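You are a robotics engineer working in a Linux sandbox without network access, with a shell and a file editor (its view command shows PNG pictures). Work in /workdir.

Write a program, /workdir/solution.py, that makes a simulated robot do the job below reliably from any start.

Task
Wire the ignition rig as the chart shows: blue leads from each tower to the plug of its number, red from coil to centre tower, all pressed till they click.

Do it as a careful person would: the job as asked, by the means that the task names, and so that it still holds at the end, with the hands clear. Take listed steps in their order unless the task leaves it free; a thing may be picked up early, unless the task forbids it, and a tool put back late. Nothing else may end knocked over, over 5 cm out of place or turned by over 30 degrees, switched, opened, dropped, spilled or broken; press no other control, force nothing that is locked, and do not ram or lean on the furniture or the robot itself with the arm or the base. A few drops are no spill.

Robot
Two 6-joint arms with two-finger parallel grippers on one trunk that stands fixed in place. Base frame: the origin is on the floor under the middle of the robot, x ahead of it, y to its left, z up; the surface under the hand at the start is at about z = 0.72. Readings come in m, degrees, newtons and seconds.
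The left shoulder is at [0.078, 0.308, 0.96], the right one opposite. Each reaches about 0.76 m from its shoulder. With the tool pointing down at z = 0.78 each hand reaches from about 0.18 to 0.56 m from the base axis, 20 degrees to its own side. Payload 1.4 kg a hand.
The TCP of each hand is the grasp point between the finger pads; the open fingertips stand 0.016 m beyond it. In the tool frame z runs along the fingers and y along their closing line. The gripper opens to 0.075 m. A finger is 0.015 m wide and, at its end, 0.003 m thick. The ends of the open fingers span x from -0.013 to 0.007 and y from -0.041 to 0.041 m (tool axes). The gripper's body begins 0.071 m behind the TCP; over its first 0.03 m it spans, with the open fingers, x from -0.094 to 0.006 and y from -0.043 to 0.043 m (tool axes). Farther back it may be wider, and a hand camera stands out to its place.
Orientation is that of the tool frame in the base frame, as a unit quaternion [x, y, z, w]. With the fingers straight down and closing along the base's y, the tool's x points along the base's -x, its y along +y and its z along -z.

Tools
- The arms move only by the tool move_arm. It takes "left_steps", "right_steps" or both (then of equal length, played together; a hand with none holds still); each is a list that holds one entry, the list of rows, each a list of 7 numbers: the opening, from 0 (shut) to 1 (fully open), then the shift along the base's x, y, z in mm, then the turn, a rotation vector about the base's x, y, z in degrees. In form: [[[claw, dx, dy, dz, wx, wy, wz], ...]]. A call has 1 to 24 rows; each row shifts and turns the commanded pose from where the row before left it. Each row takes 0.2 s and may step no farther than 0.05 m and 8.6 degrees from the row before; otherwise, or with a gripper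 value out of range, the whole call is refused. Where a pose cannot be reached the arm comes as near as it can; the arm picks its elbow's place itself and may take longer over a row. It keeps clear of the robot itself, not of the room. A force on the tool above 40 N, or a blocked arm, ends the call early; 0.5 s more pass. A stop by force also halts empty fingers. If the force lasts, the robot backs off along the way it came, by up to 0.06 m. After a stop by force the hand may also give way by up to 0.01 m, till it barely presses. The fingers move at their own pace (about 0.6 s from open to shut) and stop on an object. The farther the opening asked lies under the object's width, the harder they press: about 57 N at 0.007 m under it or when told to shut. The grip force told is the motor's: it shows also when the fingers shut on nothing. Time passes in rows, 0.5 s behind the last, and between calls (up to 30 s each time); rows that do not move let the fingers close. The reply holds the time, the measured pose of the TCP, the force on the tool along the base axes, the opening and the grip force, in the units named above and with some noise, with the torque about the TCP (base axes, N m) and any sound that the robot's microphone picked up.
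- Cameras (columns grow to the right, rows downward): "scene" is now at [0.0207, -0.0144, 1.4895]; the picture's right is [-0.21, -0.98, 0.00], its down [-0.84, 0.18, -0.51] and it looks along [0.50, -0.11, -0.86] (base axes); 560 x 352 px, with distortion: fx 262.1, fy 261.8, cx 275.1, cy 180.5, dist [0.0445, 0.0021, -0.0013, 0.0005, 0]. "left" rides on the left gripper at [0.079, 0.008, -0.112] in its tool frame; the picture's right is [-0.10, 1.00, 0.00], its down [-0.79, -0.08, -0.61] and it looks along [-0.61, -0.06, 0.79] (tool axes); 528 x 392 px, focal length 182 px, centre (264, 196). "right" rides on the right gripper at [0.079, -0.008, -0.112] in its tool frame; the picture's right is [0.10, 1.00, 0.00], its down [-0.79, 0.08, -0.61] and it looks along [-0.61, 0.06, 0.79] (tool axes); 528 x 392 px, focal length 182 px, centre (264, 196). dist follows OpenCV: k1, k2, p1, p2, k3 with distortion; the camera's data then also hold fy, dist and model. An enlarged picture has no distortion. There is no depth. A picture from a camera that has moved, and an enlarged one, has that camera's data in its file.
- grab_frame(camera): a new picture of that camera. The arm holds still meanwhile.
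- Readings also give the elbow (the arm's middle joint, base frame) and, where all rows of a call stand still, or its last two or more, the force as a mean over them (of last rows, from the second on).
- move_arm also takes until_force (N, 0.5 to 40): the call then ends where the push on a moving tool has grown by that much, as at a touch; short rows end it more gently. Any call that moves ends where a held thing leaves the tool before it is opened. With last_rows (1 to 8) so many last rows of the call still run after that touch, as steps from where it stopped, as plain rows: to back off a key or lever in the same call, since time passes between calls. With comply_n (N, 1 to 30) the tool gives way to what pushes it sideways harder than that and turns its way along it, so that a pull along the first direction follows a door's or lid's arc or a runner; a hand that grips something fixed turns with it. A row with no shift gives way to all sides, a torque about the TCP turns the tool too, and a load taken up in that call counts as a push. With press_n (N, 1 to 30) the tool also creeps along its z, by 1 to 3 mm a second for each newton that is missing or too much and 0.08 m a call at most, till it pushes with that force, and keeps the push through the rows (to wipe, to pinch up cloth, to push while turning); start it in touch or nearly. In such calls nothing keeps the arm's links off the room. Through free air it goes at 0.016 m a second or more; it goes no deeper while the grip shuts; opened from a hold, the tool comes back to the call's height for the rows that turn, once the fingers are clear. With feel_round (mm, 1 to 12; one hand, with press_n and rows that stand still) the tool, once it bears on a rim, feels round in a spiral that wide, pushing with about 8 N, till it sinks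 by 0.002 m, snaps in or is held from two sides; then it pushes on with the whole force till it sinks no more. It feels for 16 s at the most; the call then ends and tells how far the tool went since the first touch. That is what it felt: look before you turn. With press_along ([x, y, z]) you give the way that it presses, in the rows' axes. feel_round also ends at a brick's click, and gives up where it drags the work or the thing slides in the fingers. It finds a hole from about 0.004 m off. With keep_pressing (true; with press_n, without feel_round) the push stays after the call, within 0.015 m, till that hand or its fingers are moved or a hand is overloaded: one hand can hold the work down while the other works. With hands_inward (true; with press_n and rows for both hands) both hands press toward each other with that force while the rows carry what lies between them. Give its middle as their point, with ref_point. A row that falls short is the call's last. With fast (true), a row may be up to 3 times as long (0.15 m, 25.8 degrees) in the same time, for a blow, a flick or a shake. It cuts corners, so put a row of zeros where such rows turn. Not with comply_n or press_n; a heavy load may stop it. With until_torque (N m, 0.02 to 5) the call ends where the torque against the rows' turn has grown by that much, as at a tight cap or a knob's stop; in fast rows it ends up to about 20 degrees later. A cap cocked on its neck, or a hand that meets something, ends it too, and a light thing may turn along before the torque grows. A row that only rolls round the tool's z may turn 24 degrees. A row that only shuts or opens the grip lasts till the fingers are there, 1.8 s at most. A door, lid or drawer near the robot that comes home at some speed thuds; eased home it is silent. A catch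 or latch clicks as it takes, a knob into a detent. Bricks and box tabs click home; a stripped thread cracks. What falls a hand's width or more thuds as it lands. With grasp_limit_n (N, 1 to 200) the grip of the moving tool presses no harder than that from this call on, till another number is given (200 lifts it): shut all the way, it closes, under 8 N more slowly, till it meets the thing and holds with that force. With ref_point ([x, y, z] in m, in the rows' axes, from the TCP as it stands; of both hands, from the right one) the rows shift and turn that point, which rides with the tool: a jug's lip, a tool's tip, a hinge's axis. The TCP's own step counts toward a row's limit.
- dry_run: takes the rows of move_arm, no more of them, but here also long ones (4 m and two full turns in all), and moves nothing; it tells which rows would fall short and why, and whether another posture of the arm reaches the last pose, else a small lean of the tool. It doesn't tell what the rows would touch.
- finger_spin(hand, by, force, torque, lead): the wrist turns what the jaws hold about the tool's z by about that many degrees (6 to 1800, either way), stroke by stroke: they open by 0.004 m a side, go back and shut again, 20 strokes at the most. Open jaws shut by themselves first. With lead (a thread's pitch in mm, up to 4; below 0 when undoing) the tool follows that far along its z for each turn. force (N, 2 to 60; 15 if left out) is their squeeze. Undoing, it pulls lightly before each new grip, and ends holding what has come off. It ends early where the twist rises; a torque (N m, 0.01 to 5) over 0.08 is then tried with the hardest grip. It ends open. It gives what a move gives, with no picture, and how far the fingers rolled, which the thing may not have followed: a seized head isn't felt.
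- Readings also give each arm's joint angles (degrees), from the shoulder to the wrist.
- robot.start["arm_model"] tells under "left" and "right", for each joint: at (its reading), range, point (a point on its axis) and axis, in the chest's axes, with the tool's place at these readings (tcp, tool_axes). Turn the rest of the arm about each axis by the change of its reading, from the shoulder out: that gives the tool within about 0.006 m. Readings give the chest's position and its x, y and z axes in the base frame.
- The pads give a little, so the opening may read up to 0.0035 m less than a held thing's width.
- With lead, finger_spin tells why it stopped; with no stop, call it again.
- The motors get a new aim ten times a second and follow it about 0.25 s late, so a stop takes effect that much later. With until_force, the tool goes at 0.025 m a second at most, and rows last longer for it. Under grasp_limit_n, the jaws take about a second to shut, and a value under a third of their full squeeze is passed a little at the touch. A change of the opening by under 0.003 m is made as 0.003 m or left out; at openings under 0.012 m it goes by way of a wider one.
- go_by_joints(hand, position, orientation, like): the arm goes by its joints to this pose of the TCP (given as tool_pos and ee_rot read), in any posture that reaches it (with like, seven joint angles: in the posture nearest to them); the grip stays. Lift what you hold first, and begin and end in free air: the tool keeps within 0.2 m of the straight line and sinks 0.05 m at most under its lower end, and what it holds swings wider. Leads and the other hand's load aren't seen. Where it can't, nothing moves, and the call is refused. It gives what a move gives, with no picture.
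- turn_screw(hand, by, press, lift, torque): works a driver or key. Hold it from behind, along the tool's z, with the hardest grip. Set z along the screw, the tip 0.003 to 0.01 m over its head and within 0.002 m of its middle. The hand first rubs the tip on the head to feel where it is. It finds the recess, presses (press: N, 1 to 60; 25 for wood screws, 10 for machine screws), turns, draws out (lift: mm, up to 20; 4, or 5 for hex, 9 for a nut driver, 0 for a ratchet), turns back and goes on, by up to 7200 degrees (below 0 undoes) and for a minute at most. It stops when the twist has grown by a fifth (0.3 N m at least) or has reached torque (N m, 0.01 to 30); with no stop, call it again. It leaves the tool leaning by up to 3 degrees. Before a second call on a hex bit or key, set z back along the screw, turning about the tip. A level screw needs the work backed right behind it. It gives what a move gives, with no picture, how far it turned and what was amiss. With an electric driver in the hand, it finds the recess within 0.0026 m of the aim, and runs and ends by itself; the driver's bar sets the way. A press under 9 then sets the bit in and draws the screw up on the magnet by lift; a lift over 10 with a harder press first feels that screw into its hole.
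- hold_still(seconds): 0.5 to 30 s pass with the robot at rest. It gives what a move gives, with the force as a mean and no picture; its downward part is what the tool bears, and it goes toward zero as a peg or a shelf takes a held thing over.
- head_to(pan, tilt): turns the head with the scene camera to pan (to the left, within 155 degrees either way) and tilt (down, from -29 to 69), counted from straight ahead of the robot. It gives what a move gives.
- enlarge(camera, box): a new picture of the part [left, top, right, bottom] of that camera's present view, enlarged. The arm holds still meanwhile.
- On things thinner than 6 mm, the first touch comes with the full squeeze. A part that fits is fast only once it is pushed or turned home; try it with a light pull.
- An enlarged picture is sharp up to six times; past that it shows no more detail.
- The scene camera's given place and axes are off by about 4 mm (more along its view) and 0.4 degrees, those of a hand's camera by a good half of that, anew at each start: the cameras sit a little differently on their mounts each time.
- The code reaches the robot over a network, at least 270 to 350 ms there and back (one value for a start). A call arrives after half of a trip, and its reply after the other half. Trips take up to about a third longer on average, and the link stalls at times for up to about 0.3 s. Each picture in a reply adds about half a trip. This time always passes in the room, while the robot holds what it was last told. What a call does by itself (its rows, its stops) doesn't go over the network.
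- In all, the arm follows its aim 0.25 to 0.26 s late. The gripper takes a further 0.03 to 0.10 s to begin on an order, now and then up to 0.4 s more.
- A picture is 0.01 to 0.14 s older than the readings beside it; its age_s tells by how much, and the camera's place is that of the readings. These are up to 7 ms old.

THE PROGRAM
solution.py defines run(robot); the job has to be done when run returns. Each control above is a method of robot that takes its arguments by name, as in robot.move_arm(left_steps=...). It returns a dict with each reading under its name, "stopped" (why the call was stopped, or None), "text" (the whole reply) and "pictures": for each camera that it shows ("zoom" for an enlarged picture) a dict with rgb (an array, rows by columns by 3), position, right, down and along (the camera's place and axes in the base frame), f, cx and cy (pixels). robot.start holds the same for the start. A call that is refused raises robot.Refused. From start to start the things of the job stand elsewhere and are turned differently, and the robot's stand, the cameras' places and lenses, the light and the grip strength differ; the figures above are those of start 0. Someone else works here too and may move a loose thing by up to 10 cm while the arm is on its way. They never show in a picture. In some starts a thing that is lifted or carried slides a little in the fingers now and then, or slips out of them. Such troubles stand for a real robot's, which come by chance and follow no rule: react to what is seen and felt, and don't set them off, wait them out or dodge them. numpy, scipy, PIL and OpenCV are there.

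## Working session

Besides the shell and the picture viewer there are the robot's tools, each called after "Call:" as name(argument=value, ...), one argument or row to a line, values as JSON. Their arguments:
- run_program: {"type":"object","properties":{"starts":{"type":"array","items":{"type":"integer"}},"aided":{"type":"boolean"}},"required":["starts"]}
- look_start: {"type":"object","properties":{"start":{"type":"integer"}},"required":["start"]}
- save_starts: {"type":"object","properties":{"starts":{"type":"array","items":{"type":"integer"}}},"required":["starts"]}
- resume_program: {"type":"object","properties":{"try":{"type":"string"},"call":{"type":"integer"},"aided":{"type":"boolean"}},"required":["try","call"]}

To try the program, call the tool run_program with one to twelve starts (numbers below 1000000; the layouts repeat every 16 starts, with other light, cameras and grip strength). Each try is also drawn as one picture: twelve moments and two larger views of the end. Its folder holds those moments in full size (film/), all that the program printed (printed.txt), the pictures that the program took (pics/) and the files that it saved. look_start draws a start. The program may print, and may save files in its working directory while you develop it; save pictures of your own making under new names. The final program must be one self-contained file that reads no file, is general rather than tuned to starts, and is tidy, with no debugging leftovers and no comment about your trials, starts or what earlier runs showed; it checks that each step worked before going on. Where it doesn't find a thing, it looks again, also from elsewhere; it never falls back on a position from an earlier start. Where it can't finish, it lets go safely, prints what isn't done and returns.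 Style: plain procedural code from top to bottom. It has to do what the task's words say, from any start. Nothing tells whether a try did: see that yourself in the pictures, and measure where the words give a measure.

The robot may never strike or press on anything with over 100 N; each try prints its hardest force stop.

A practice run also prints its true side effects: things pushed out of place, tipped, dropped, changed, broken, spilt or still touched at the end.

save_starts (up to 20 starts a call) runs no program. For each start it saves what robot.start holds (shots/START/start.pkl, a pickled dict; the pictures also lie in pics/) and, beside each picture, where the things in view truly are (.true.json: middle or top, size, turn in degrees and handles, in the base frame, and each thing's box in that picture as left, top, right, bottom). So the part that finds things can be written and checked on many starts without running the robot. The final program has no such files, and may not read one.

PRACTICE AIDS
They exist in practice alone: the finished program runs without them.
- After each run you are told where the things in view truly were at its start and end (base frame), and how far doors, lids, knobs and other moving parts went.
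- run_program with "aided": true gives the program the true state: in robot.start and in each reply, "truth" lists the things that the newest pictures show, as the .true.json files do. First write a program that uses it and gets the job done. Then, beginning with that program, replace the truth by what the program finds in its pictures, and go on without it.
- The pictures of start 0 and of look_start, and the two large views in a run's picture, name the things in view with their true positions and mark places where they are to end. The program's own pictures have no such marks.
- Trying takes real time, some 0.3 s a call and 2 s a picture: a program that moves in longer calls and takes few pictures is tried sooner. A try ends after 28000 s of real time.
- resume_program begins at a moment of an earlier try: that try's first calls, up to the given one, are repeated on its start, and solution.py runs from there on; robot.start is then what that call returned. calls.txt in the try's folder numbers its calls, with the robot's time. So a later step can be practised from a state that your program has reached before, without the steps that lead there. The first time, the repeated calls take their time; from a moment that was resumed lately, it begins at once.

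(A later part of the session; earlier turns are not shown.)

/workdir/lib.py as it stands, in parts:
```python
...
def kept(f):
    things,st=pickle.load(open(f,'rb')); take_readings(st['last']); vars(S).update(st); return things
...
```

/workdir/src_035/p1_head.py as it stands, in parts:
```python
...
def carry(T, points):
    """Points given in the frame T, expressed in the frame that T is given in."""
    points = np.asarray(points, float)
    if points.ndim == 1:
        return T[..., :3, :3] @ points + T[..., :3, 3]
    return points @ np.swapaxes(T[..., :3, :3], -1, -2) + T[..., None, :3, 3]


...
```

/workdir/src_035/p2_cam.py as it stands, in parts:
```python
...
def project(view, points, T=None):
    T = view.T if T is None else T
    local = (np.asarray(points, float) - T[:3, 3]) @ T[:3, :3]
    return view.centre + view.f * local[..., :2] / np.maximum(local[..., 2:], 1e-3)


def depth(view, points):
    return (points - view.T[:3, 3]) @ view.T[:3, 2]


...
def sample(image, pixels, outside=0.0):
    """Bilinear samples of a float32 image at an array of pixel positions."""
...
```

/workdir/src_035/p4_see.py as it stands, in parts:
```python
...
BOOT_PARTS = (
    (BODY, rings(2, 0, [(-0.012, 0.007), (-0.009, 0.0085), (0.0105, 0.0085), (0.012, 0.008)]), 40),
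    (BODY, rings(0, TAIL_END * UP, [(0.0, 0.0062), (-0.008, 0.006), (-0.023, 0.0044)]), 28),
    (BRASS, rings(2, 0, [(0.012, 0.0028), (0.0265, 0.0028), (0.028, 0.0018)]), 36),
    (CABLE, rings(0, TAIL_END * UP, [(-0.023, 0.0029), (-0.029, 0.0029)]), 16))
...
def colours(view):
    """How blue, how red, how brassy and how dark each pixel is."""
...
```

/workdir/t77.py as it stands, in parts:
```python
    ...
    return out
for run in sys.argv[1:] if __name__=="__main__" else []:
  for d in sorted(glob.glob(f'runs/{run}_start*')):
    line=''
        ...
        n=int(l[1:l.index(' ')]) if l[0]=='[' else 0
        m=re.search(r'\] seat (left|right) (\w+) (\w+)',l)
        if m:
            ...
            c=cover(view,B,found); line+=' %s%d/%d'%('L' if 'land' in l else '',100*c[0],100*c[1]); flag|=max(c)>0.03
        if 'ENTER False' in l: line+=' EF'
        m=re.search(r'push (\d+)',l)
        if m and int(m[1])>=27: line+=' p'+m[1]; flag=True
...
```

```bash
cd /workdir && cat src/p4_see.py; sed -n 1,140p src/p1_head.py
```

```text
# ---------------------------------------------------------------- seeing boots
# A boot's frame has its origin in the middle of the barrel, z along the pin and the tail toward -x.

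PIN_TIP = np.array([0.0, 0.0, 0.028])
PIN_MIDDLE = np.array([0.0, 0.0, 0.02])
TAIL_END = np.array([-0.023, 0.0, -0.0045])
BOOT_TOP = np.array([0.0, 0.0, -0.012])
BARREL_BASE = 0.012
PITCH = 0.00025  # of the grid on which a socket's top is searched
BODY, BRASS, CABLE = range(3)


def rings(axis, through, profile):
    """Points on circles about a line along a coordinate axis; the profile lists station and radius."""
    a = np.linspace(0, 2 * np.pi, 24, endpoint=False)
    points = [np.roll(np.c_[0 * a + station, r * np.cos(a), r * np.sin(a)], axis, 1) for station, r in profile]
    return np.vstack(points) + through


# Each part: its colour, its surface, and how many points mark its outline.
BOOT_PARTS = (
    (BODY, rings(2, 0, [(-0.012, 0.007), (-0.009, 0.0085), (0.0105, 0.0085), (0.012, 0.008)]), 40),
    (BODY, rings(0, TAIL_END * UP, [(0.0, 0.0062), (-0.008, 0.006), (-0.023, 0.0044)]), 28),
    (BRASS, rings(2, 0, [(0.012, 0.0028), (0.0265, 0.0028), (0.028, 0.0018)]), 36),
    (CABLE, rings(0, TAIL_END * UP, [(-0.023, 0.0029), (-0.029, 0.0029)]), 16))
OUTLINE_COLOUR = np.concatenate([[colour] * count for colour, _, count in BOOT_PARTS])


def spread_directions(count):
    k = np.arange(count) + 0.5
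    z = 1 - 2 * k / count
    return heading(2.399963 * k) * np.sqrt(1 - z * z)[:, None] + z[:, None] * UP


def colours(view):
    """How blue, how red, how brassy and how dark each pixel is."""
    if not hasattr(view, "colours"):
        r, g, b = np.moveaxis(np.log(cv2.GaussianBlur(view.rgb.astype(np.float32), (0, 0), 0.7) + 6), -1, 0)
        view.colours = {
            "blue": np.clip((b - r - 0.3) / 0.5, 0, 1) * np.clip((b - g - 0.12) / 0.12, 0, 1),
            "red": np.clip((r - g - 0.25) / 0.55, 0, 1) * np.clip((b - g + 0.2 * (r - g) + 0.04) / 0.08, 0, 1),
            "brass": np.clip((g - b - 0.2) / 0.35, 0, 1) * np.clip((0.55 * (g - b) - (r - g) + 0.04) / 0.08, 0, 1),
            "dark": np.clip((5.2 - np.maximum(np.maximum(r, g), b)) / 0.7, 0, 3)}
    return view.colours


def boot_outline(sight):
    """Points on a boot's outline as seen along sight, their outward normals, and which of them show."""
    across = frame(sight, np.roll(sight, 1) * [1, -2, 3] + 0.01, np.zeros(3))[:3, :2]
    canvas = np.full((160, 160), -1, np.int16)
    points, normals = [], []
    for k in sorted(range(4), key=lambda k: -[0, 0, sight[2], -sight[0]][k]):
        hull = cv2.convexHull((BOOT_PARTS[k][1] @ across * 2000 + 80).astype(np.float32))
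        cv2.fillConvexPoly(canvas, (hull * 16).astype(np.int32), BOOT_PARTS[k][0], shift=4)
    for _, surface, count in BOOT_PARTS:
        loop = surface[cv2.convexHull((surface @ across * 2000).astype(np.float32), returnPoints=False)[:, 0]]
        loop = np.vstack([loop, loop[:1]])
        gone = np.r_[0, np.cumsum(norm(np.diff(loop @ across, axis=0)))]
        at = (np.arange(count) + 0.5) / count * gone[-1]
        points.append(np.stack([np.interp(at, gone, c) for c in loop.T], -1))
        normals.append(unit(np.cross(np.diff(loop, axis=0)[np.searchsorted(gone, at) - 1], sight)))
    points, normals = np.vstack(points), np.vstack(normals)
    within, beyond = (canvas[tuple(np.rint((points + d * normals) @ across * 2000 + 80).astype(int).T[::-1])]
                      for d in (-0.0008, 0.0008))
    cut_end = (points[:, 0] < -0.0285)
    return points, normals, (within == OUTLINE_COLOUR) & (beyond != OUTLINE_COLOUR) & ~cut_end


SIGHTS = spread_directions(400)
OUTLINES = [np.array(part) for part in zip(*map(boot_outline, SIGHTS))]


def outline_match(view, colour, poses, outline, reach):
    """For each pose and outline point, how clearly the picture changes colour there (at most 1)."""
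    maps = colours(view)
    layers = np.dstack([maps["dark" if colour == "blue" else "red"], maps["brass"], maps[colour]])
    points, normals, shown = outline
    local = (inverse(view.T) @ poses).astype(np.float32)
    values = []
    for d in (-min(reach, 0.002), reach):
        p = (points + d * normals).astype(np.float32) @ np.swapaxes(local[:, :3, :3], 1, 2) + local[:, None, :3, 3]
        pixels = view.centre.astype(np.float32) + view.f * p[..., :2] / np.maximum(p[..., 2:], 0.01)
        values.append(sample(layers, pixels, np.nan)[:, np.arange(len(OUTLINE_COLOUR)), OUTLINE_COLOUR])
    return np.nan_to_num(np.clip(np.minimum(values[0] - values[1], 2 * values[0] - 0.4), -0.3, 1)) * shown


def likely_boots(views, colour, poses, count):
    """The few poses, all unlike each other, that fit the pictures best."""
    score = 0
    for view in views:
        nearest = (dot((unit(poses[:, :3, 3] - view.T[:3, 3]))[:, None], np.swapaxes(poses[:, :3, :3], 1, 2)) @ SIGHTS.T).argmax(1)
        score = score + outline_match(view, colour, poses, [part[nearest] for part in OUTLINES], 0.003).sum(1)
    found = []
    for _ in range(count):
        found.append(poses[score.argmax()])
        score[norm(carry(poses, TAIL_END) - carry(found[-1], TAIL_END)) < 0.018] = -np.inf
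    return found


def fit_boot(views, colour, start, spread, trust=None, pivot=np.zeros(3)):
    """Refine a boot's pose; the first view counts as exact and the others may be off a little.

    Spread is how far to search along and about the boot's own axes through the pivot, and trust how far it may stray.
    Gives the pose and, for each view, the share of the outline that was found and how far off the view is.
    """
    slack = np.repeat([0.0015 if view.camera == views[0].camera else 0.003 for view in views[1:]], 3)
    trust = np.r_[np.full(6, 9.0) if trust is None else trust, slack]
    mean, covariance = np.zeros(len(trust)), np.diag(np.r_[spread, slack] ** 2)
    for reach in np.geomspace(0.003, 0.0006, 14):
        tries = S.random.multivariate_normal(mean, covariance, 260, method="cholesky")
        tries[0] = mean
        poses = start @ pose(rotation(tries[:, 3:6]), tries[:, :3] + pivot) @ pose(np.eye(3), -pivot)
        score, shares = -0.7 * dot(tries / trust, tries / trust), []
        for k, view in enumerate(views):
            outline = boot_outline(unit(poses[0, :3, 3] - view.T[:3, 3]) @ poses[0, :3, :3])
            moved = shifted(poses, tries[:, 3 + 3 * k:6 + 3 * k] * (k > 0))
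            match = outline_match(view, colour, moved, outline, max(reach, 1.3 * depth(view, start[:3, 3]) / view.f)).sum(1)
            score = score + match
            shares.append(match[0] / outline[2].sum())
        best = tries[np.argsort(-score)[:26]]
        covariance = 0.35 * covariance + 0.65 * (best - mean).T @ (best - mean) / len(best)
        mean = best.mean(0)
    return start @ shifted(nudge(mean[:6]), pivot) @ pose(np.eye(3), -pivot), np.array(shares), np.r_[0, 0, 0, mean[6:]].reshape(-1, 3)


def brass_rays(view):
    """Lines of sight to the brassy spots of a picture that have the size of a pin."""
    _, _, stats, centres = cv2.connectedComponentsWithStats((colours(view)["brass"] > 0.4).astype(np.uint8))
    area = stats[1:, cv2.CC_STAT_AREA] / view.scale ** 2
    order = np.argsort(-area)
    return rays(view, centres[1:][order[(area[order] > 5e-6) & (area[order] < 3e-4)][:80]])


def colour_near(views, places, kind, reach):
    """The share of the pictures that show a colour near each place; a place outside a picture counts half."""
    total = 0.0
    for view in views:
        apart = cv2.distanceTransform((colours(view)[kind] < 0.5).astype(np.uint8), cv2.DIST_L2, 3)
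        got = sample(apart, project(view, places), np.nan) * depth(view, places) / view.f
        total = total + np.nan_to_num(np.exp(-(got / reach) ** 4), nan=0.5)
    return total / len(views)


def find_pins(views, colour, region):
    """Places in a region where the pictures agree on a brassy spot near a lead, the likeliest first."""
    eyes, sights = [view.T[:3, 3] for view in views], [brass_rays(view) for view in views]
    places = [np.zeros((0, 3))]
    for i, j in combinations(range(len(views)), 2):
        a, b, span = sights[i][:, None], sights[j], eyes[j] - eyes[i]
        c = dot(a, b)
        on_a = eyes[i] + a * ((dot(a, span) - c * dot(b, span)) / (1.000001 - c * c))[..., None]
        on_b = eyes[j] + b * dot(on_a - eyes[j], b)[..., None]
        places.append(((on_a + on_b) / 2)[(np.abs(c) < 0.96) & (norm(on_a - on_b) < 0.009)])
    places = np.vstack(places)
    places, pins = places[region(places)], []
    score = (colour_near(views, places, "brass", 0.009) + colour_near(views, places, colour, 0.055)
             + colour_near(views, places, "dark" if colour == "blue" else "red", 0.018))
    while len(places) and score.max() > 1.8:
        group = norm(places - places[score.argmax()]) < 0.012
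        pins.append(places[group].mean(0))
        places, score = places[~group], score[~group]
    return pins


def ring_templates(scale):
    """What the edges of a socket's hole, sleeve and top look like from above: by direction, and in all."""
    x, y = np.meshgrid(*[np.arange(-44, 45) * PITCH / scale] * 2)
    r, angle = np.hypot(x, y), np.arctan2(y, x)
    band = sum(weight * np.exp(-((r - radius) / 0.0004) ** 2) / radius for radius, weight in ((0.0039, 1.0), (0.0047, 0.6), (0.00905, 0.8)))
    return [(band * part / band.sum()).astype(np.float32) for part in (np.cos(2 * angle), np.sin(2 * angle), 1.0)]


RING_SCALES = np.linspace(0.944, 1.056, 9)
RINGS = [ring_templates(scale) for scale in RING_SCALES]


def peak(score, within):
    """Weights that average over the places whose score is near the best."""
    weight = np.maximum(score - score.max() + within, 0)
    return weight / weight.sum()


def find_hole(view, guess, reach, boots=()):
    """Where a socket's hole is, with the range taken from its size, and how clearly it shows (at most 0.8) past the boots."""
    steps = np.arange(-95, 96) * PITCH
    grid = guess + np.stack(np.broadcast_arrays(steps, steps[:, None], 0.0), -1)
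    free = 1 - cv2.erode((view.rgb.min(2) > 248).astype(np.uint8), np.ones((7, 7), np.uint8))
    for B in boots:
        for _, surface, _ in BOOT_PARTS:
            cv2.fillConvexPoly(free, cv2.convexHull(project(view, carry(B, surface)).astype(np.int32)), 0)
    pixels = project(view, grid)
    shown = cv2.erode(sample(free.astype(np.float32), pixels), np.ones((5, 5)))
    flat = cv2.GaussianBlur(sample(np.log(view.rgb.astype(np.float32) + 25), pixels), (0, 0), 0.8)
    gx, gy = (cv2.Sobel(flat, -1, *order, scale=0.125) for order in ((1, 0), (0, 1)))
    weight = shown / (dot(gx, gx) + dot(gy, gy) + 0.001)
    images = weight * (dot(gx, gx) - dot(gy, gy)), 2 * weight * dot(gx, gy), shown
    cosine, sine, seen = np.swapaxes([[cv2.filter2D(image, -1, part) for image, part in zip(images, ring)] for ring in RINGS], 0, 1)
    score = (cosine + sine) / (seen + 0.25) * (norm(grid - guess) < reach)
    weight, eye = peak(score, 0.04), view.T[:3, 3]
    return eye + (np.tensordot(weight.sum(0), grid, 2) - eye) / (weight.sum((1, 2)) @ RING_SCALES), score.max()


def centre_pin(view, colour, B):
    """The shift across the line of sight that lays a boot's pin on its picture, and the share of its outline that is found."""
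    sight = unit(carry(B, PIN_TIP) - view.T[:3, 3])
    steps = np.arange(-12, 13) * 0.0002
    shifts = np.stack(np.meshgrid(steps, steps), -1).reshape(-1, 2) @ frame(sight, B[:3, 0], sight)[:3, :2].T
    outline = boot_outline(sight @ B[:3, :3])
    weight = np.where(OUTLINE_COLOUR == BRASS, 1.0, 0.03) * outline[2]
    score = sum(outline_match(view, colour, shifted(B, shifts), outline, reach) for reach in (0.0004, 0.0009)) @ weight / (2 * weight.sum())
    return peak(score - 6000 * dot(shifts, shifts), 0.05) @ shifts, score.max()


def boot_views(hand, B, margin):
    """Close pictures of a boot from a hand's camera and from each other camera that sees it."""
    others = [camera for camera in ("scene", OTHER[hand]) if in_sight(camera, carry(B, PIN_TIP / 2))]
    return [look(camera, carry(B, np.array([PIN_TIP, TAIL_END, -PIN_TIP / 2])), margin) for camera in [hand] + others]
"""Wire the ignition rig: six blue leads from tower to plug, the red one from coil to centre tower.

For each lead one hand lifts it off the bench by its cable. The other hand takes a dangling boot
along its pin, the first hand then takes the second boot likewise, and each hand presses its boot
into its socket. Lengths are in metres and angles in radians unless said otherwise.
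"""
from itertools import combinations, permutations
from types import SimpleNamespace

import cv2
import numpy as np
from scipy import ndimage
from scipy.optimize import least_squares
from scipy.spatial import cKDTree
from scipy.spatial.transform import Rotation

cv2.setNumThreads(1)

# ---------------------------------------------------------------- the robot

SIDE = {"left": 1.0, "right": -1.0}
OTHER = {"left": "right", "right": "left"}
JOINT_LOW = np.radians([-100, -88, 22, -88, 2, -118])
JOINT_HIGH = np.radians([100, 118, 170, 88, 178, 118])
TCP_FROM_WRIST = np.array([0.044, 0.0, 0.1663])
FULL_OPENING = 0.075
UP = np.array([0.0, 0.0, 1.0])
# Balls that wrap a finger: x, y (outward from its pad), z, radius.
FINGER_BALLS = np.array([
    [0.001, 0.0015, 0.0125, 0.0037], [-0.004, 0.0015, 0.0125, 0.0037],
    [0.001, 0.003, 0.004, 0.005], [-0.008, 0.003, 0.004, 0.005],
    [0.000, 0.004, -0.007, 0.007], [-0.013, 0.004, -0.007, 0.007],
    [-0.002, 0.006, -0.021, 0.009], [-0.020, 0.006, -0.021, 0.009],
    [-0.005, 0.009, -0.038, 0.012], [-0.033, 0.009, -0.038, 0.012],
    [-0.008, 0.012, -0.058, 0.015], [-0.041, 0.012, -0.058, 0.015], [-0.074, 0.012, -0.062, 0.015]])
# Balls that wrap the gripper's body, its motors, the camera and its bracket (tool frame).
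HAND_BALLS = np.array(
    [[x, y, -0.085, 0.018] for x in (-0.009, -0.044, -0.079) for y in (-0.028, 0.0, 0.028)]
    + [[-0.044, 0.0, z, 0.034] for z in (-0.115, -0.145, -0.175)]
    + [[0.088, 0.0, -0.123, 0.021], [0.052, 0.0, -0.126, 0.013], [0.018, 0.0, -0.126, 0.013]])

# ---------------------------------------------------------------- the bench, in the rig's frame
# The origin is on the floor under the cap's middle and x points at the coil.

TABLE_Z = 0.72
SOCKETS = {"centre tower": (0.0, 0.0, 0.845), "coil": (0.118, 0.0, 0.833)}
for _place, _number in enumerate((1, 4, 2, 5, 3, 6)):  # the firing order, clockwise
    _angle = np.radians(-30 - 60 * _place)
    SOCKETS["tower %d" % _number] = (0.042 * np.cos(_angle), 0.042 * np.sin(_angle), 0.825)
    SOCKETS["plug %d" % _number] = (0.075 - 0.075 * ((_number - 1) % 3), -0.12 if _number < 4 else 0.12, 0.789)
SOCKETS = {name: np.array(place) for name, place in SOCKETS.items()}
RACK_HOLES = np.array([[x, y, 0.742] for x in (-0.109, 0.211)
                       for y in (0.301, 0.263, 0.225, 0.187, -0.187, -0.225, -0.263)])
LANDMARKS = np.vstack([list(SOCKETS.values()), RACK_HOLES])
TABLE = (-0.167, 0.55, -0.335, 1.3)
# Boxes (x from, x to, y from, y to, top) and upright cylinders (x, y, radius, top).
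BOXES = np.array([
    TABLE + (TABLE_Z,), (-0.12, 0.152, -0.15, 0.15, 0.728),
    (-0.112, 0.098, 0.098, 0.142, 0.762), (-0.112, 0.098, -0.142, -0.098, 0.762),
    (-0.122, -0.096, 0.171, 0.317, 0.742), (0.198, 0.224, 0.171, 0.317, 0.742),
    (-0.122, -0.096, -0.279, -0.171, 0.742), (0.198, 0.224, -0.279, -0.171, 0.742),
    (-0.092, -0.05, -0.02, 0.02, 0.765),
    (-0.12, 0.18, 0.355, 0.48, 0.725), (-0.11, 0.17, 0.37, 0.47, 0.76),
    (-0.14, 0.18, 0.5, 1.3, 0.85), (0.19, 0.55, 0.45, 1.3, 0.93), (0.27, 0.55, 0.47, 1.3, 1.1)])
CYLINDERS = np.array([(0.0, 0.0, 0.06, 0.798), (0.0, 0.0, 0.045, 0.806), (0.118, 0.0, 0.027, 0.812)]
                     + [(x, y, 0.0095, z) for x, y, z in SOCKETS.values()])
CHART_LEAN = 0.22
CHART_HEIGHT = 0.34

S = SimpleNamespace()  # all that the program knows about the present run


# ---------------------------------------------------------------- geometry

def unit(v):
    v = np.asarray(v, float)
    return v / np.maximum(np.linalg.norm(v, axis=-1, keepdims=True), 1e-12)


def norm(v):
    return np.linalg.norm(v, axis=-1)


def dot(a, b):
    return (np.asarray(a) * b).sum(-1)


def turn(axis, angle):
    """Rotation matrices about the coordinate axis 0, 1 or 2."""
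    angle = np.asarray(angle, float)
    i, j = (axis + 1) % 3, (axis + 2) % 3
    R = np.zeros(angle.shape + (3, 3))
    R[..., axis, axis] = 1
    R[..., i, i] = R[..., j, j] = np.cos(angle)
    R[..., j, i] = np.sin(angle)
    R[..., i, j] = -R[..., j, i]
    return R


def rotation(vector):
    return Rotation.from_rotvec(vector).as_matrix()


def rotvec(R):
    return Rotation.from_matrix(R).as_rotvec()


def pose(R, p):
    R, p = np.asarray(R, float), np.asarray(p, float)
    T = np.zeros(np.broadcast_shapes(R.shape[:-2], p.shape[:-1]) + (4, 4))
    T[..., :3, :3], T[..., :3, 3], T[..., 3, 3] = R, p, 1
    return T


def frame(z, x, p):
    """Pose at p with the given z axis and with its x axis as near to x as can be."""
    z = unit(z)
    x = unit(x - dot(x, z)[..., None] * z)
    x, z = np.broadcast_arrays(x, z)
    return pose(np.stack([x, np.cross(z, x), z], -1), p)


def inverse(T):
    R = np.swapaxes(T[..., :3, :3], -1, -2)
    return pose(R, -(R @ T[..., :3, 3:])[..., 0])


def carry(T, points):
    """Points given in the frame T, expressed in the frame that T is given in."""
    points = np.asarray(points, float)
    if points.ndim == 1:
        return T[..., :3, :3] @ points + T[..., :3, 3]
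    return points @ np.swapaxes(T[..., :3, :3], -1, -2) + T[..., None, :3, 3]


def shifted(T, shift):
    return pose(T[..., :3, :3], T[..., :3, 3] + shift)


def nudge(six):
```

```bash
cd /workdir && sed -n 140,290p src/p1_head.py; cat lib.py ed.py t81.py t78.py
```

```text
def nudge(six):
    return pose(rotation(six[3:]), six[:3])


def heading(angle):
    return np.stack([np.cos(angle), np.sin(angle), np.zeros_like(angle)], -1)


def arm_chain(hand, q):
    """Tool pose, and the places of shoulder, elbow, wrist and wrist motor, for joint angles q."""
    s = SIDE[hand]
    R = turn(2, -s * q[..., 0])
    shoulder = np.array([0.06, 0.3 * s, 0.96]) + R @ [0.02, 0, 0]
    R = R @ turn(1, q[..., 1])
    elbow = shoulder + R @ [0, 0, 0.264]
    R = R @ turn(1, q[..., 2] - np.pi / 2)
    wrist = elbow + R @ [0.245, 0, 0.06]
    R = R @ turn(1, q[..., 3])
    centre = wrist + R @ [0.074, 0, 0]
    motor = centre + R @ [0, 0, 0.05]
    R = R @ turn(2, s * (q[..., 4] - np.pi / 2)) @ turn(0, -s * q[..., 5]) @ turn(1, np.pi / 2)
    return pose(R, centre + R @ TCP_FROM_WRIST), shoulder, elbow, wrist, motor


def forward(hand, q):
    return arm_chain(hand, q)[0]


def gravity_load(hand, q):
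    """Rough torques (N m) that the arm's own weight puts on its joints."""
    T, _, elbow, wrist, motor = arm_chain(hand, q[..., None, :] + 1e-4 * np.eye(7, 6))
    energy = 9.8 * (1.25 * elbow + 0.7 * wrist + 0.35 * motor + carry(T, [-0.024, 0, -0.12]))[..., 2]
    return (energy[..., 6:] - energy[..., :6]) / 1e-4


def joints_for(hand, T):
    """Joint angles that put the tool at T; NaN where it is out of reach."""
    s = SIDE[hand]
    R = T[..., :3, :3]
    w = T[..., :3, 3] - R @ TCP_FROM_WRIST - [0.06, 0.3 * s, 0.96]
    bearing = np.arctan2(w[..., 1], w[..., 0])
    M = turn(2, -bearing) @ R @ turn(1, -np.pi / 2)
    yaw = np.arcsin(np.clip(M[..., 1, 0], -1, 1))
    pitch = np.arctan2(-M[..., 2, 0], M[..., 0, 0])
    roll = np.arctan2(-M[..., 1, 2], M[..., 1, 1])
    out = np.hypot(w[..., 0], w[..., 1]) - 0.02 - 0.074 * np.cos(pitch)
    up = w[..., 2] + 0.074 * np.sin(pitch)
    upper, fore = 0.264, np.hypot(0.245, 0.06)
    c = (out ** 2 + up ** 2 - upper ** 2 - fore ** 2) / (2 * upper * fore)
    bend = np.arccos(np.where(np.abs(c) <= 1, c, np.nan))
    q2 = np.arctan2(out, up) - np.arctan2(fore * np.sin(bend), upper + fore * np.cos(bend))
    q3 = bend + np.arctan2(0.06, 0.245)
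    return np.stack([-s * bearing, q2, q3, pitch - q2 - q3 + np.pi / 2, np.pi / 2 + s * yaw, -s * roll], -1)


def joint_room(hand, q):
    """How far the true joint angles q are from an end stop or from turning over backward; negative where out of reach."""
    read = q - S.calibration[OFFSETS[hand]]
    slope = read[..., 1] + read[..., 2]
    ahead = 0.264 * np.sin(read[..., 1]) + 0.245 * np.sin(slope) - 0.06 * np.cos(slope) + 0.074 * np.sin(slope + read[..., 3])
    return np.nan_to_num(np.minimum(np.minimum(read - JOINT_LOW, JOINT_HIGH - read).min(-1), 4 * (ahead - 0.06)), nan=-9.0)


# ---------------------------------------------------------------- clearances

def hand_balls(opening):
    finger = FINGER_BALLS + [0, opening / 2, 0, 0]
    return np.vstack([finger, finger * [1, -1, 1, 1], HAND_BALLS])


def arm_balls(hand, q, opening):
    """Centres and radii of balls that wrap hand and arm; the fingers come first."""
    T, shoulder, elbow, wrist, motor = arm_chain(hand, q)
    balls = hand_balls(opening)
    links = [motor, wrist] + [elbow + t * (wrist - elbow) for t in (0.75, 0.5, 0.25, 0.0)]
    links += [shoulder + t * (elbow - shoulder) for t in (0.7, 0.4)]
    centres = np.concatenate([carry(T, balls[:, :3]), np.stack(links, -2)], -2)
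    return centres, np.r_[balls[:, 3], 0.042, 0.048, 0.045, 0.045, 0.05, 0.06, 0.05, 0.05]


def body_balls(hand, q):
    """The balls of an arm without those of its fingers."""
    centres, radii = arm_balls(hand, q, 0.0)
    return centres[..., 2 * len(FINGER_BALLS):, :], radii[2 * len(FINGER_BALLS):]


def box_distance(dx, dy, dz):
    outside = np.sqrt(np.maximum(dx, 0) ** 2 + np.maximum(dy, 0) ** 2 + np.maximum(dz, 0) ** 2)
    return outside + np.minimum(np.maximum(np.maximum(dx, dy), dz), 0)


def bench_distance(points):
    """Signed distance from base-frame points to the bench and all that stands on it."""
    x, y, z = np.moveaxis(to_rig(points).astype(np.float32), -1, 0)
    d = np.full(x.shape, 1.0, np.float32)
    for x0, x1, y0, y1, top in BOXES.astype(np.float32):
        d = np.minimum(d, box_distance(np.maximum(x0 - x, x - x1), np.maximum(y0 - y, y - y1), z - top))
    near = (np.abs(x - 0.02) < 0.22) & (np.abs(y) < 0.22) & (z < 0.96)
    xn, yn, zn = x[near][:, None], y[near][:, None], z[near][:, None]
    posts = np.vstack([CYLINDERS] + [np.r_[SOCKETS[name][:2], 0.009, SOCKETS[name][2] + 0.025] for name in S.plugged])
    radial = np.hypot(xn - posts[:, 0], yn - posts[:, 1]) - posts[:, 2]
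    d[near] = np.minimum(d[near], box_distance(radial, -1.0, zn - posts[:, 3]).min(-1))
    cx, cy, yaw, half = S.chart
    ahead = (x - cx) * np.cos(yaw) + (y - cy) * np.sin(yaw)
    aside = (y - cy) * np.cos(yaw) - (x - cx) * np.sin(yaw)
    front = (z - TABLE_Z) * np.sin(CHART_LEAN) - ahead * np.cos(CHART_LEAN)
    return np.minimum(d, box_distance(front, np.abs(aside) - half, z - TABLE_Z - CHART_HEIGHT))


def trunk_distance(points):
    """Signed distance to the plate that carries the arms and to the camera's mast."""
    x, y, z = np.moveaxis(points, -1, 0)
    plate = box_distance(np.abs(x - 0.035) - 0.12, np.abs(y) - 0.41, np.abs(z - 0.86) - 0.04)
    return np.minimum(plate, np.hypot(x + 0.03, y) - 0.08)


def room_gaps(hand, q, opening):
    """Gap between each ball of the arm and the fixed things."""
    centres, radii = arm_balls(hand, q, opening)
    d = np.minimum(bench_distance(centres), trunk_distance(centres)) - radii
    d[..., -2:] = np.maximum(d[..., -2:], 0.05)
    own = norm(centres[..., :-8, None, :] - centres[..., None, -2:, :]).min(-1) - radii[:-8] - 0.045
    d[..., :-8] = np.minimum(d[..., :-8], own)
    return d


def arms_gap(hand, q, opening, other_q, other_opening, leeway=0.0):
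    """Smallest gap between the two arms, both where they are and where the robot reads them to be.

    Where the fingers are meant to meet, their tips count as thinner by the leeway.
    """
    gaps = []
    for part in (0, 1):
        a, ra = arm_balls(hand, q - part * S.calibration[OFFSETS[hand]], opening)
        b, rb = arm_balls(OTHER[hand], other_q - part * S.calibration[OFFSETS[OTHER[hand]]], other_opening)
        for radii in (ra, rb):
            radii[:2 * len(FINGER_BALLS)] -= leeway * (1 + 2 * part) * np.tile(1 + FINGER_BALLS[:, 2] / 0.08, 2)
        square = dot(a, a)[..., :, None] + dot(b, b)[..., None, :] - 2 * a @ np.swapaxes(b, -1, -2)
        gaps.append((np.sqrt(np.maximum(square, 0)) - ra[:, None] - rb).min((-1, -2)))
    return np.minimum(*gaps)


def sight_gap(eye, target, centres, radii):
    """By how much the balls miss the line of sight from eye to target."""
    eye, span = np.asarray(eye)[..., None, :], (np.asarray(target) - eye)[..., None, :]
    t = np.clip(dot(centres - eye, span) / dot(span, span), 0, 1)
    return (norm(centres - eye - t[..., None] * span) - radii).min(-1)

import pickle,glob,json,sys,time,os
for _f in sorted(glob.glob('/workdir/src/p[1-9]_*.py')): exec(compile(open(_f).read(),_f,'exec'))
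np.set_printoptions(precision=4,suppress=True,linewidth=200)
def state(path):
    d,more=pickle.load(open(glob.glob('/workdir/runs/'+path+'*.pkl')[0],'rb')); take_readings(d['last']); vars(S).update(d); return more
def pic(f,cam):
    f=glob.glob('/workdir/runs/'+f+'*.png')[0]
    c=json.load(open(f[:-4]+'.json')); c['rgb']=cv2.imread(f)[...,::-1].copy(); return make_view(cam,c)
def draw_boot(view,T,k=2,half=0.04,size=400,im=None):
    pts,nr,sh=boot_outline(unit(T[:3,3]-view.T[:3,3])@T[:3,:3])
    c=project(view,T[:3,3]); k=size/(2*half*view.f/depth(view,T[:3,3]))
    M=np.array([[k,0,size/2-k*c[0]],[0,k,size/2-k*c[1]]])
    im=cv2.warpAffine(view.rgb,M,(size,size),flags=cv2.INTER_CUBIC)
    im=(255*(im/255.)**0.7).astype(np.uint8)
    for p,cl in zip(project(view,carry(T,pts[sh])),OUTLINE_COLOUR[sh]):
        u=M@np.r_[p,1]; cv2.circle(im,(int(u[0]*8),int(u[1]*8)),9,[(0,255,0),(255,0,255),(255,255,0)][cl],-1,cv2.LINE_AA,3)
    return im
def sheet(ims,cols,out='/workdir/v/a.png',labels=None):
    h=max(i.shape[0] for i in ims); w=max(i.shape[1] for i in ims); rows=-(-len(ims)//cols)
    M=np.zeros((rows*h,cols*w,3),np.uint8)
    for n,i in enumerate(ims):
        i=i.copy()
        if labels: cv2.putText(i,str(labels[n]),(3,14),0,0.45,(255,255,0),1,cv2.LINE_AA)
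        M[n//cols*h:n//cols*h+i.shape[0],n%cols*w:n%cols*w+i.shape[1]]=i
    cv2.imwrite(out,M[...,::-1])
PAL=[(255,255,0),(0,255,0),(255,0,255),(0,255,255),(255,128,0),(255,255,255),(128,255,128),(255,128,128),(0,0,0)]
def draw_lines(view,lines):
    im=view.rgb.copy()
    for n,l in enumerate(lines):
        u=project(view,l); cv2.polylines(im,[(u*8).astype(np.int32)],False,PAL[n%9],1,cv2.LINE_AA,3)
        for e in (0,-1): cv2.circle(im,tuple(u[e].astype(int)),3,PAL[n%9],1)
        cv2.putText(im,'%d'%(len(l)*6-6),tuple(u[len(u)//2].astype(int)+3),0,0.4,PAL[n%9],1,cv2.LINE_AA)
    return im
def F(h): return np.array(S.last[h+"_force"])
def kept(f):
    things,st=pickle.load(open(f,'rb')); take_readings(st['last']); vars(S).update(st); return things
def keep(*a): pass
def say(*a):
    if os.environ.get("SAY"): print(*a)
def sub(p,a,b,new):
    s=open(p).read(); i=s.index(a); j=s.index(b,i) if b else len(s); open(p,'w').write(s[:i]+new+s[j:])
def rep(p,a,b):
    s=open(p).read(); assert s.count(a)==1,(a,s.count(a)); open(p,'w').write(s.replace(a,b))
import re,glob
rows=[]
for f in sorted(glob.glob('runs/03[235]_start*/log.txt')):
    L=open(f).read().split('\n')
    for i,l in enumerate(L):
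        if 'ENTER True' in l:
            m=re.search(r'land u (\S+) v (\S+) z (\S+) (\S+) brass (\S+)',L[i-1])
            if not m: continue
            res='?'
            for k in L[i+1:i+90]:
                if 'snap' in k: res='ok'; break
                if 'pull' in k or 'gone' in k or 'failed' in k: res='BAD'; break
            e=[k for k in L[i:i+12] if 'eased' in k]
            rows.append((res,*map(float,m.groups()),f[5:-8],l.split()[0],re.sub(r'\s+',' ',e[0].split('eased')[1])[:28] if e else ''))
print(len(rows))
for r in sorted(rows,key=lambda r:-r[5]):
    if r[5]>=0.3 or r[0]=='BAD': print(*r)
# landing pictures following a seat line: run:start:call[:k]
from lib import *
import re
ims=[];lab=[]
for a in sys.argv[1:]:
    r,s,n=a.split(':'); d=f'runs/{r}_start{s}'; ns=[]
    for l in open(d+'/log.txt'):
        k=int(l[1:l.index(' ')])
        if k>int(n) and re.search(r'\] seat',l): break
        if k>int(n) and re.search(r'\]\s+(pin|land)',l): ns.append(k)
    for k in sorted({ns[0],ns[-1]}):
        view,B,found=kept(d+'/keep_%04d_pin.pkl'%k)
        im=view.rgb.copy(); c=project(view,found); cv2.circle(im,tuple(c.astype(int)),2,(255,255,0),-1)
        ims.append((255*(cv2.resize(im,(350,260))/255.)**0.7).astype(np.uint8)); lab.append(f'{r}:{s}:{k}')
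sheet(ims,4,labels=lab)
```

```bash
cd /workdir && cat > t83.py <<'EOF'
from lib import *
import re
def cover(view,B,hole,grow):
    free=np.ones(view.rgb.shape[:2],np.float32)
    for _,surface,_ in BOOT_PARTS[:3]: cv2.fillConvexPoly(free,cv2.convexHull(project(view,carry(B,surface)).astype(np.int32)),0)
    k=1+2*int(grow*view.f/depth(view,hole)); free=cv2.erode(free,np.ones((k,k)))
    x,y=np.meshgrid(*[np.arange(-9,9.1,0.5)*0.001]*2); m=np.hypot(x,y)<0.009
    px=project(view,hole+np.c_[x[m],y[m],0*x[m]+0.003]); f=sample(free,px)
    return ((sample(colours(view)['blue'],px)>0.4)*f).mean(), ((sample(colours(view)['red'],px)>0.4)*f).mean()
for run in sys.argv[1:] if __name__=="__main__" else []:
  for d in sorted(glob.glob(f'runs/{run}_start*')):
    line=''
    for l in open(d+'/log.txt'):
        n=int(l[1:l.index(' ')]) if l[0]=='[' else 0
        m=re.search(r'\] seat (left|right) (\w+) (\w+)',l)
        if m:
            if flag if line else 0: print(d[5:],line)
            line='@%d '%n+m[1][0]+m[2][0].upper()+m[3][0]+':'; flag=False
        if re.search(r'\]\s+(land)',l):
            view,B,found=kept(d+'/keep_%04d_pin.pkl'%n)
            c=cover(view,B,found,0.0); e=cover(view,B,found,0.0012); line+=' %d/%d/r%d'%(100*c[0],100*e[0],100*e[1]); flag|=max(c)>0.02
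        if 'ENTER False' in l: line+=' EF'
        m=re.search(r'push (\d+)',l)
        if m and int(m[1])>=33: line+=' p'+m[1]; flag=True
        if 'snap' in l: line+=' *'
    if line and flag: print(d[5:],line)
EOF
python3 t83.py 033 035 2>&1 | cut -c1-200; grep -n "def look" -A32 src/p2_cam.py
```

```text
033_start0 @154 lT1: 2/0/r0 *
033_start0 @172 rP1: 34/26/r0 27/19/r0
033_start11 @728 rT6: 0/0/r2 *
033_start12 @739 lP6: 37/29/r0 51/43/r0 p33 p33 *
033_start2 @1022 lP6: 9/7/r0 *
033_start2 @1209 lT3: 2/1/r7 0/0/r2 2/0/r0 0/0/r0 *
033_start3 @437 rP2: 5/5/r0 *
033_start3 @1256 lP4: 18/11/r0 *
033_start5 @387 lT1: 1/0/r0 3/1/r0 *
033_start5 @981 lP6: 4/1/r0 p33 p33 p33
033_start8 @438 rP2: 44/40/r0 18/17/r0 25/23/r0 18/13/r0 15/11/r0 29/23/r0 EF
035_start16 @155 lT1: 39/35/r0 *
035_start16 @197 rP1: 21/14/r0
035_start18 @310 rP1: 18/8/r0 *
035_start20 @329 rT1: 0/0/r6 *
035_start26 @215 lT1: 11/9/r0 *
102:def look(camera, points, margin, most=6.0):
103-    """An enlarged picture that holds the points with a margin around them."""
104-    whole = S.scene if camera == "scene" else S.hand_view
105-    points = np.reshape(points, (-1, 3))
106-    T = camera_now(camera)
107-    pixels = np.clip(project(whole, points, T), 0, whole.size)
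108-    pad = margin * whole.f / np.maximum((points - T[:3, 3]) @ T[:3, 2], 0.05)[:, None]
109-    low, high = (pixels - pad).min(0), (pixels + pad).max(0)
110-    size = whole.size * np.clip(((high - low) / whole.size).max(), 1 / most, 1.0)
111-    corner = np.clip((low + high - size) / 2, 0, whole.size - size)
112-    box = [int(round(v)) for v in np.r_[corner, corner + size]]
113-    view = make_view(camera, call("enlarge", camera=camera, box=box)["pictures"]["zoom"])
114-    view.scale = view.f / max(depth(view, points).mean(), 0.05)  # pixels to the metre
115-    if camera != "scene":  # the camera's place is newer than the arm's last reading
116-        S.read[camera] = view.told @ inverse(MOUNT[camera])
117-    return view
118-
119-
120-def in_sight(camera, point):
121-    """Whether a camera has the point in its picture, with no part of the robot in the way."""
122-    whole, T = S.scene if camera == "scene" else S.hand_view, camera_now(camera)
123-    eye = T[:3, 3] + 0.04 * unit(point - T[:3, 3])
124-    clear = all(sight_gap(eye, point, *arm_balls(hand, joints(hand), opening(hand))) > 0 for hand in SIDE)
125-    return clear and dot(point - eye, T[:3, 2]) > 0 and inside(whole, project(whole, point, T), 12)
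126-
127-
128-def dark_holes(view):
129-    """Dark ellipses in a picture, as rows of x, y and longer diameter in pixels."""
130-    grey = cv2.GaussianBlur(view.rgb.max(2).astype(np.float32), (0, 0), 0.6)
131-    groups = []
132-    for level in (28, 36, 46, 58, 72, 88, 105, 125, 150, 175):
133-        contours, tree = cv2.findContours((grey < level).astype(np.uint8), cv2.RETR_CCOMP, cv2.CHAIN_APPROX_NONE)
134-        for k, contour in enumerate(contours):
```

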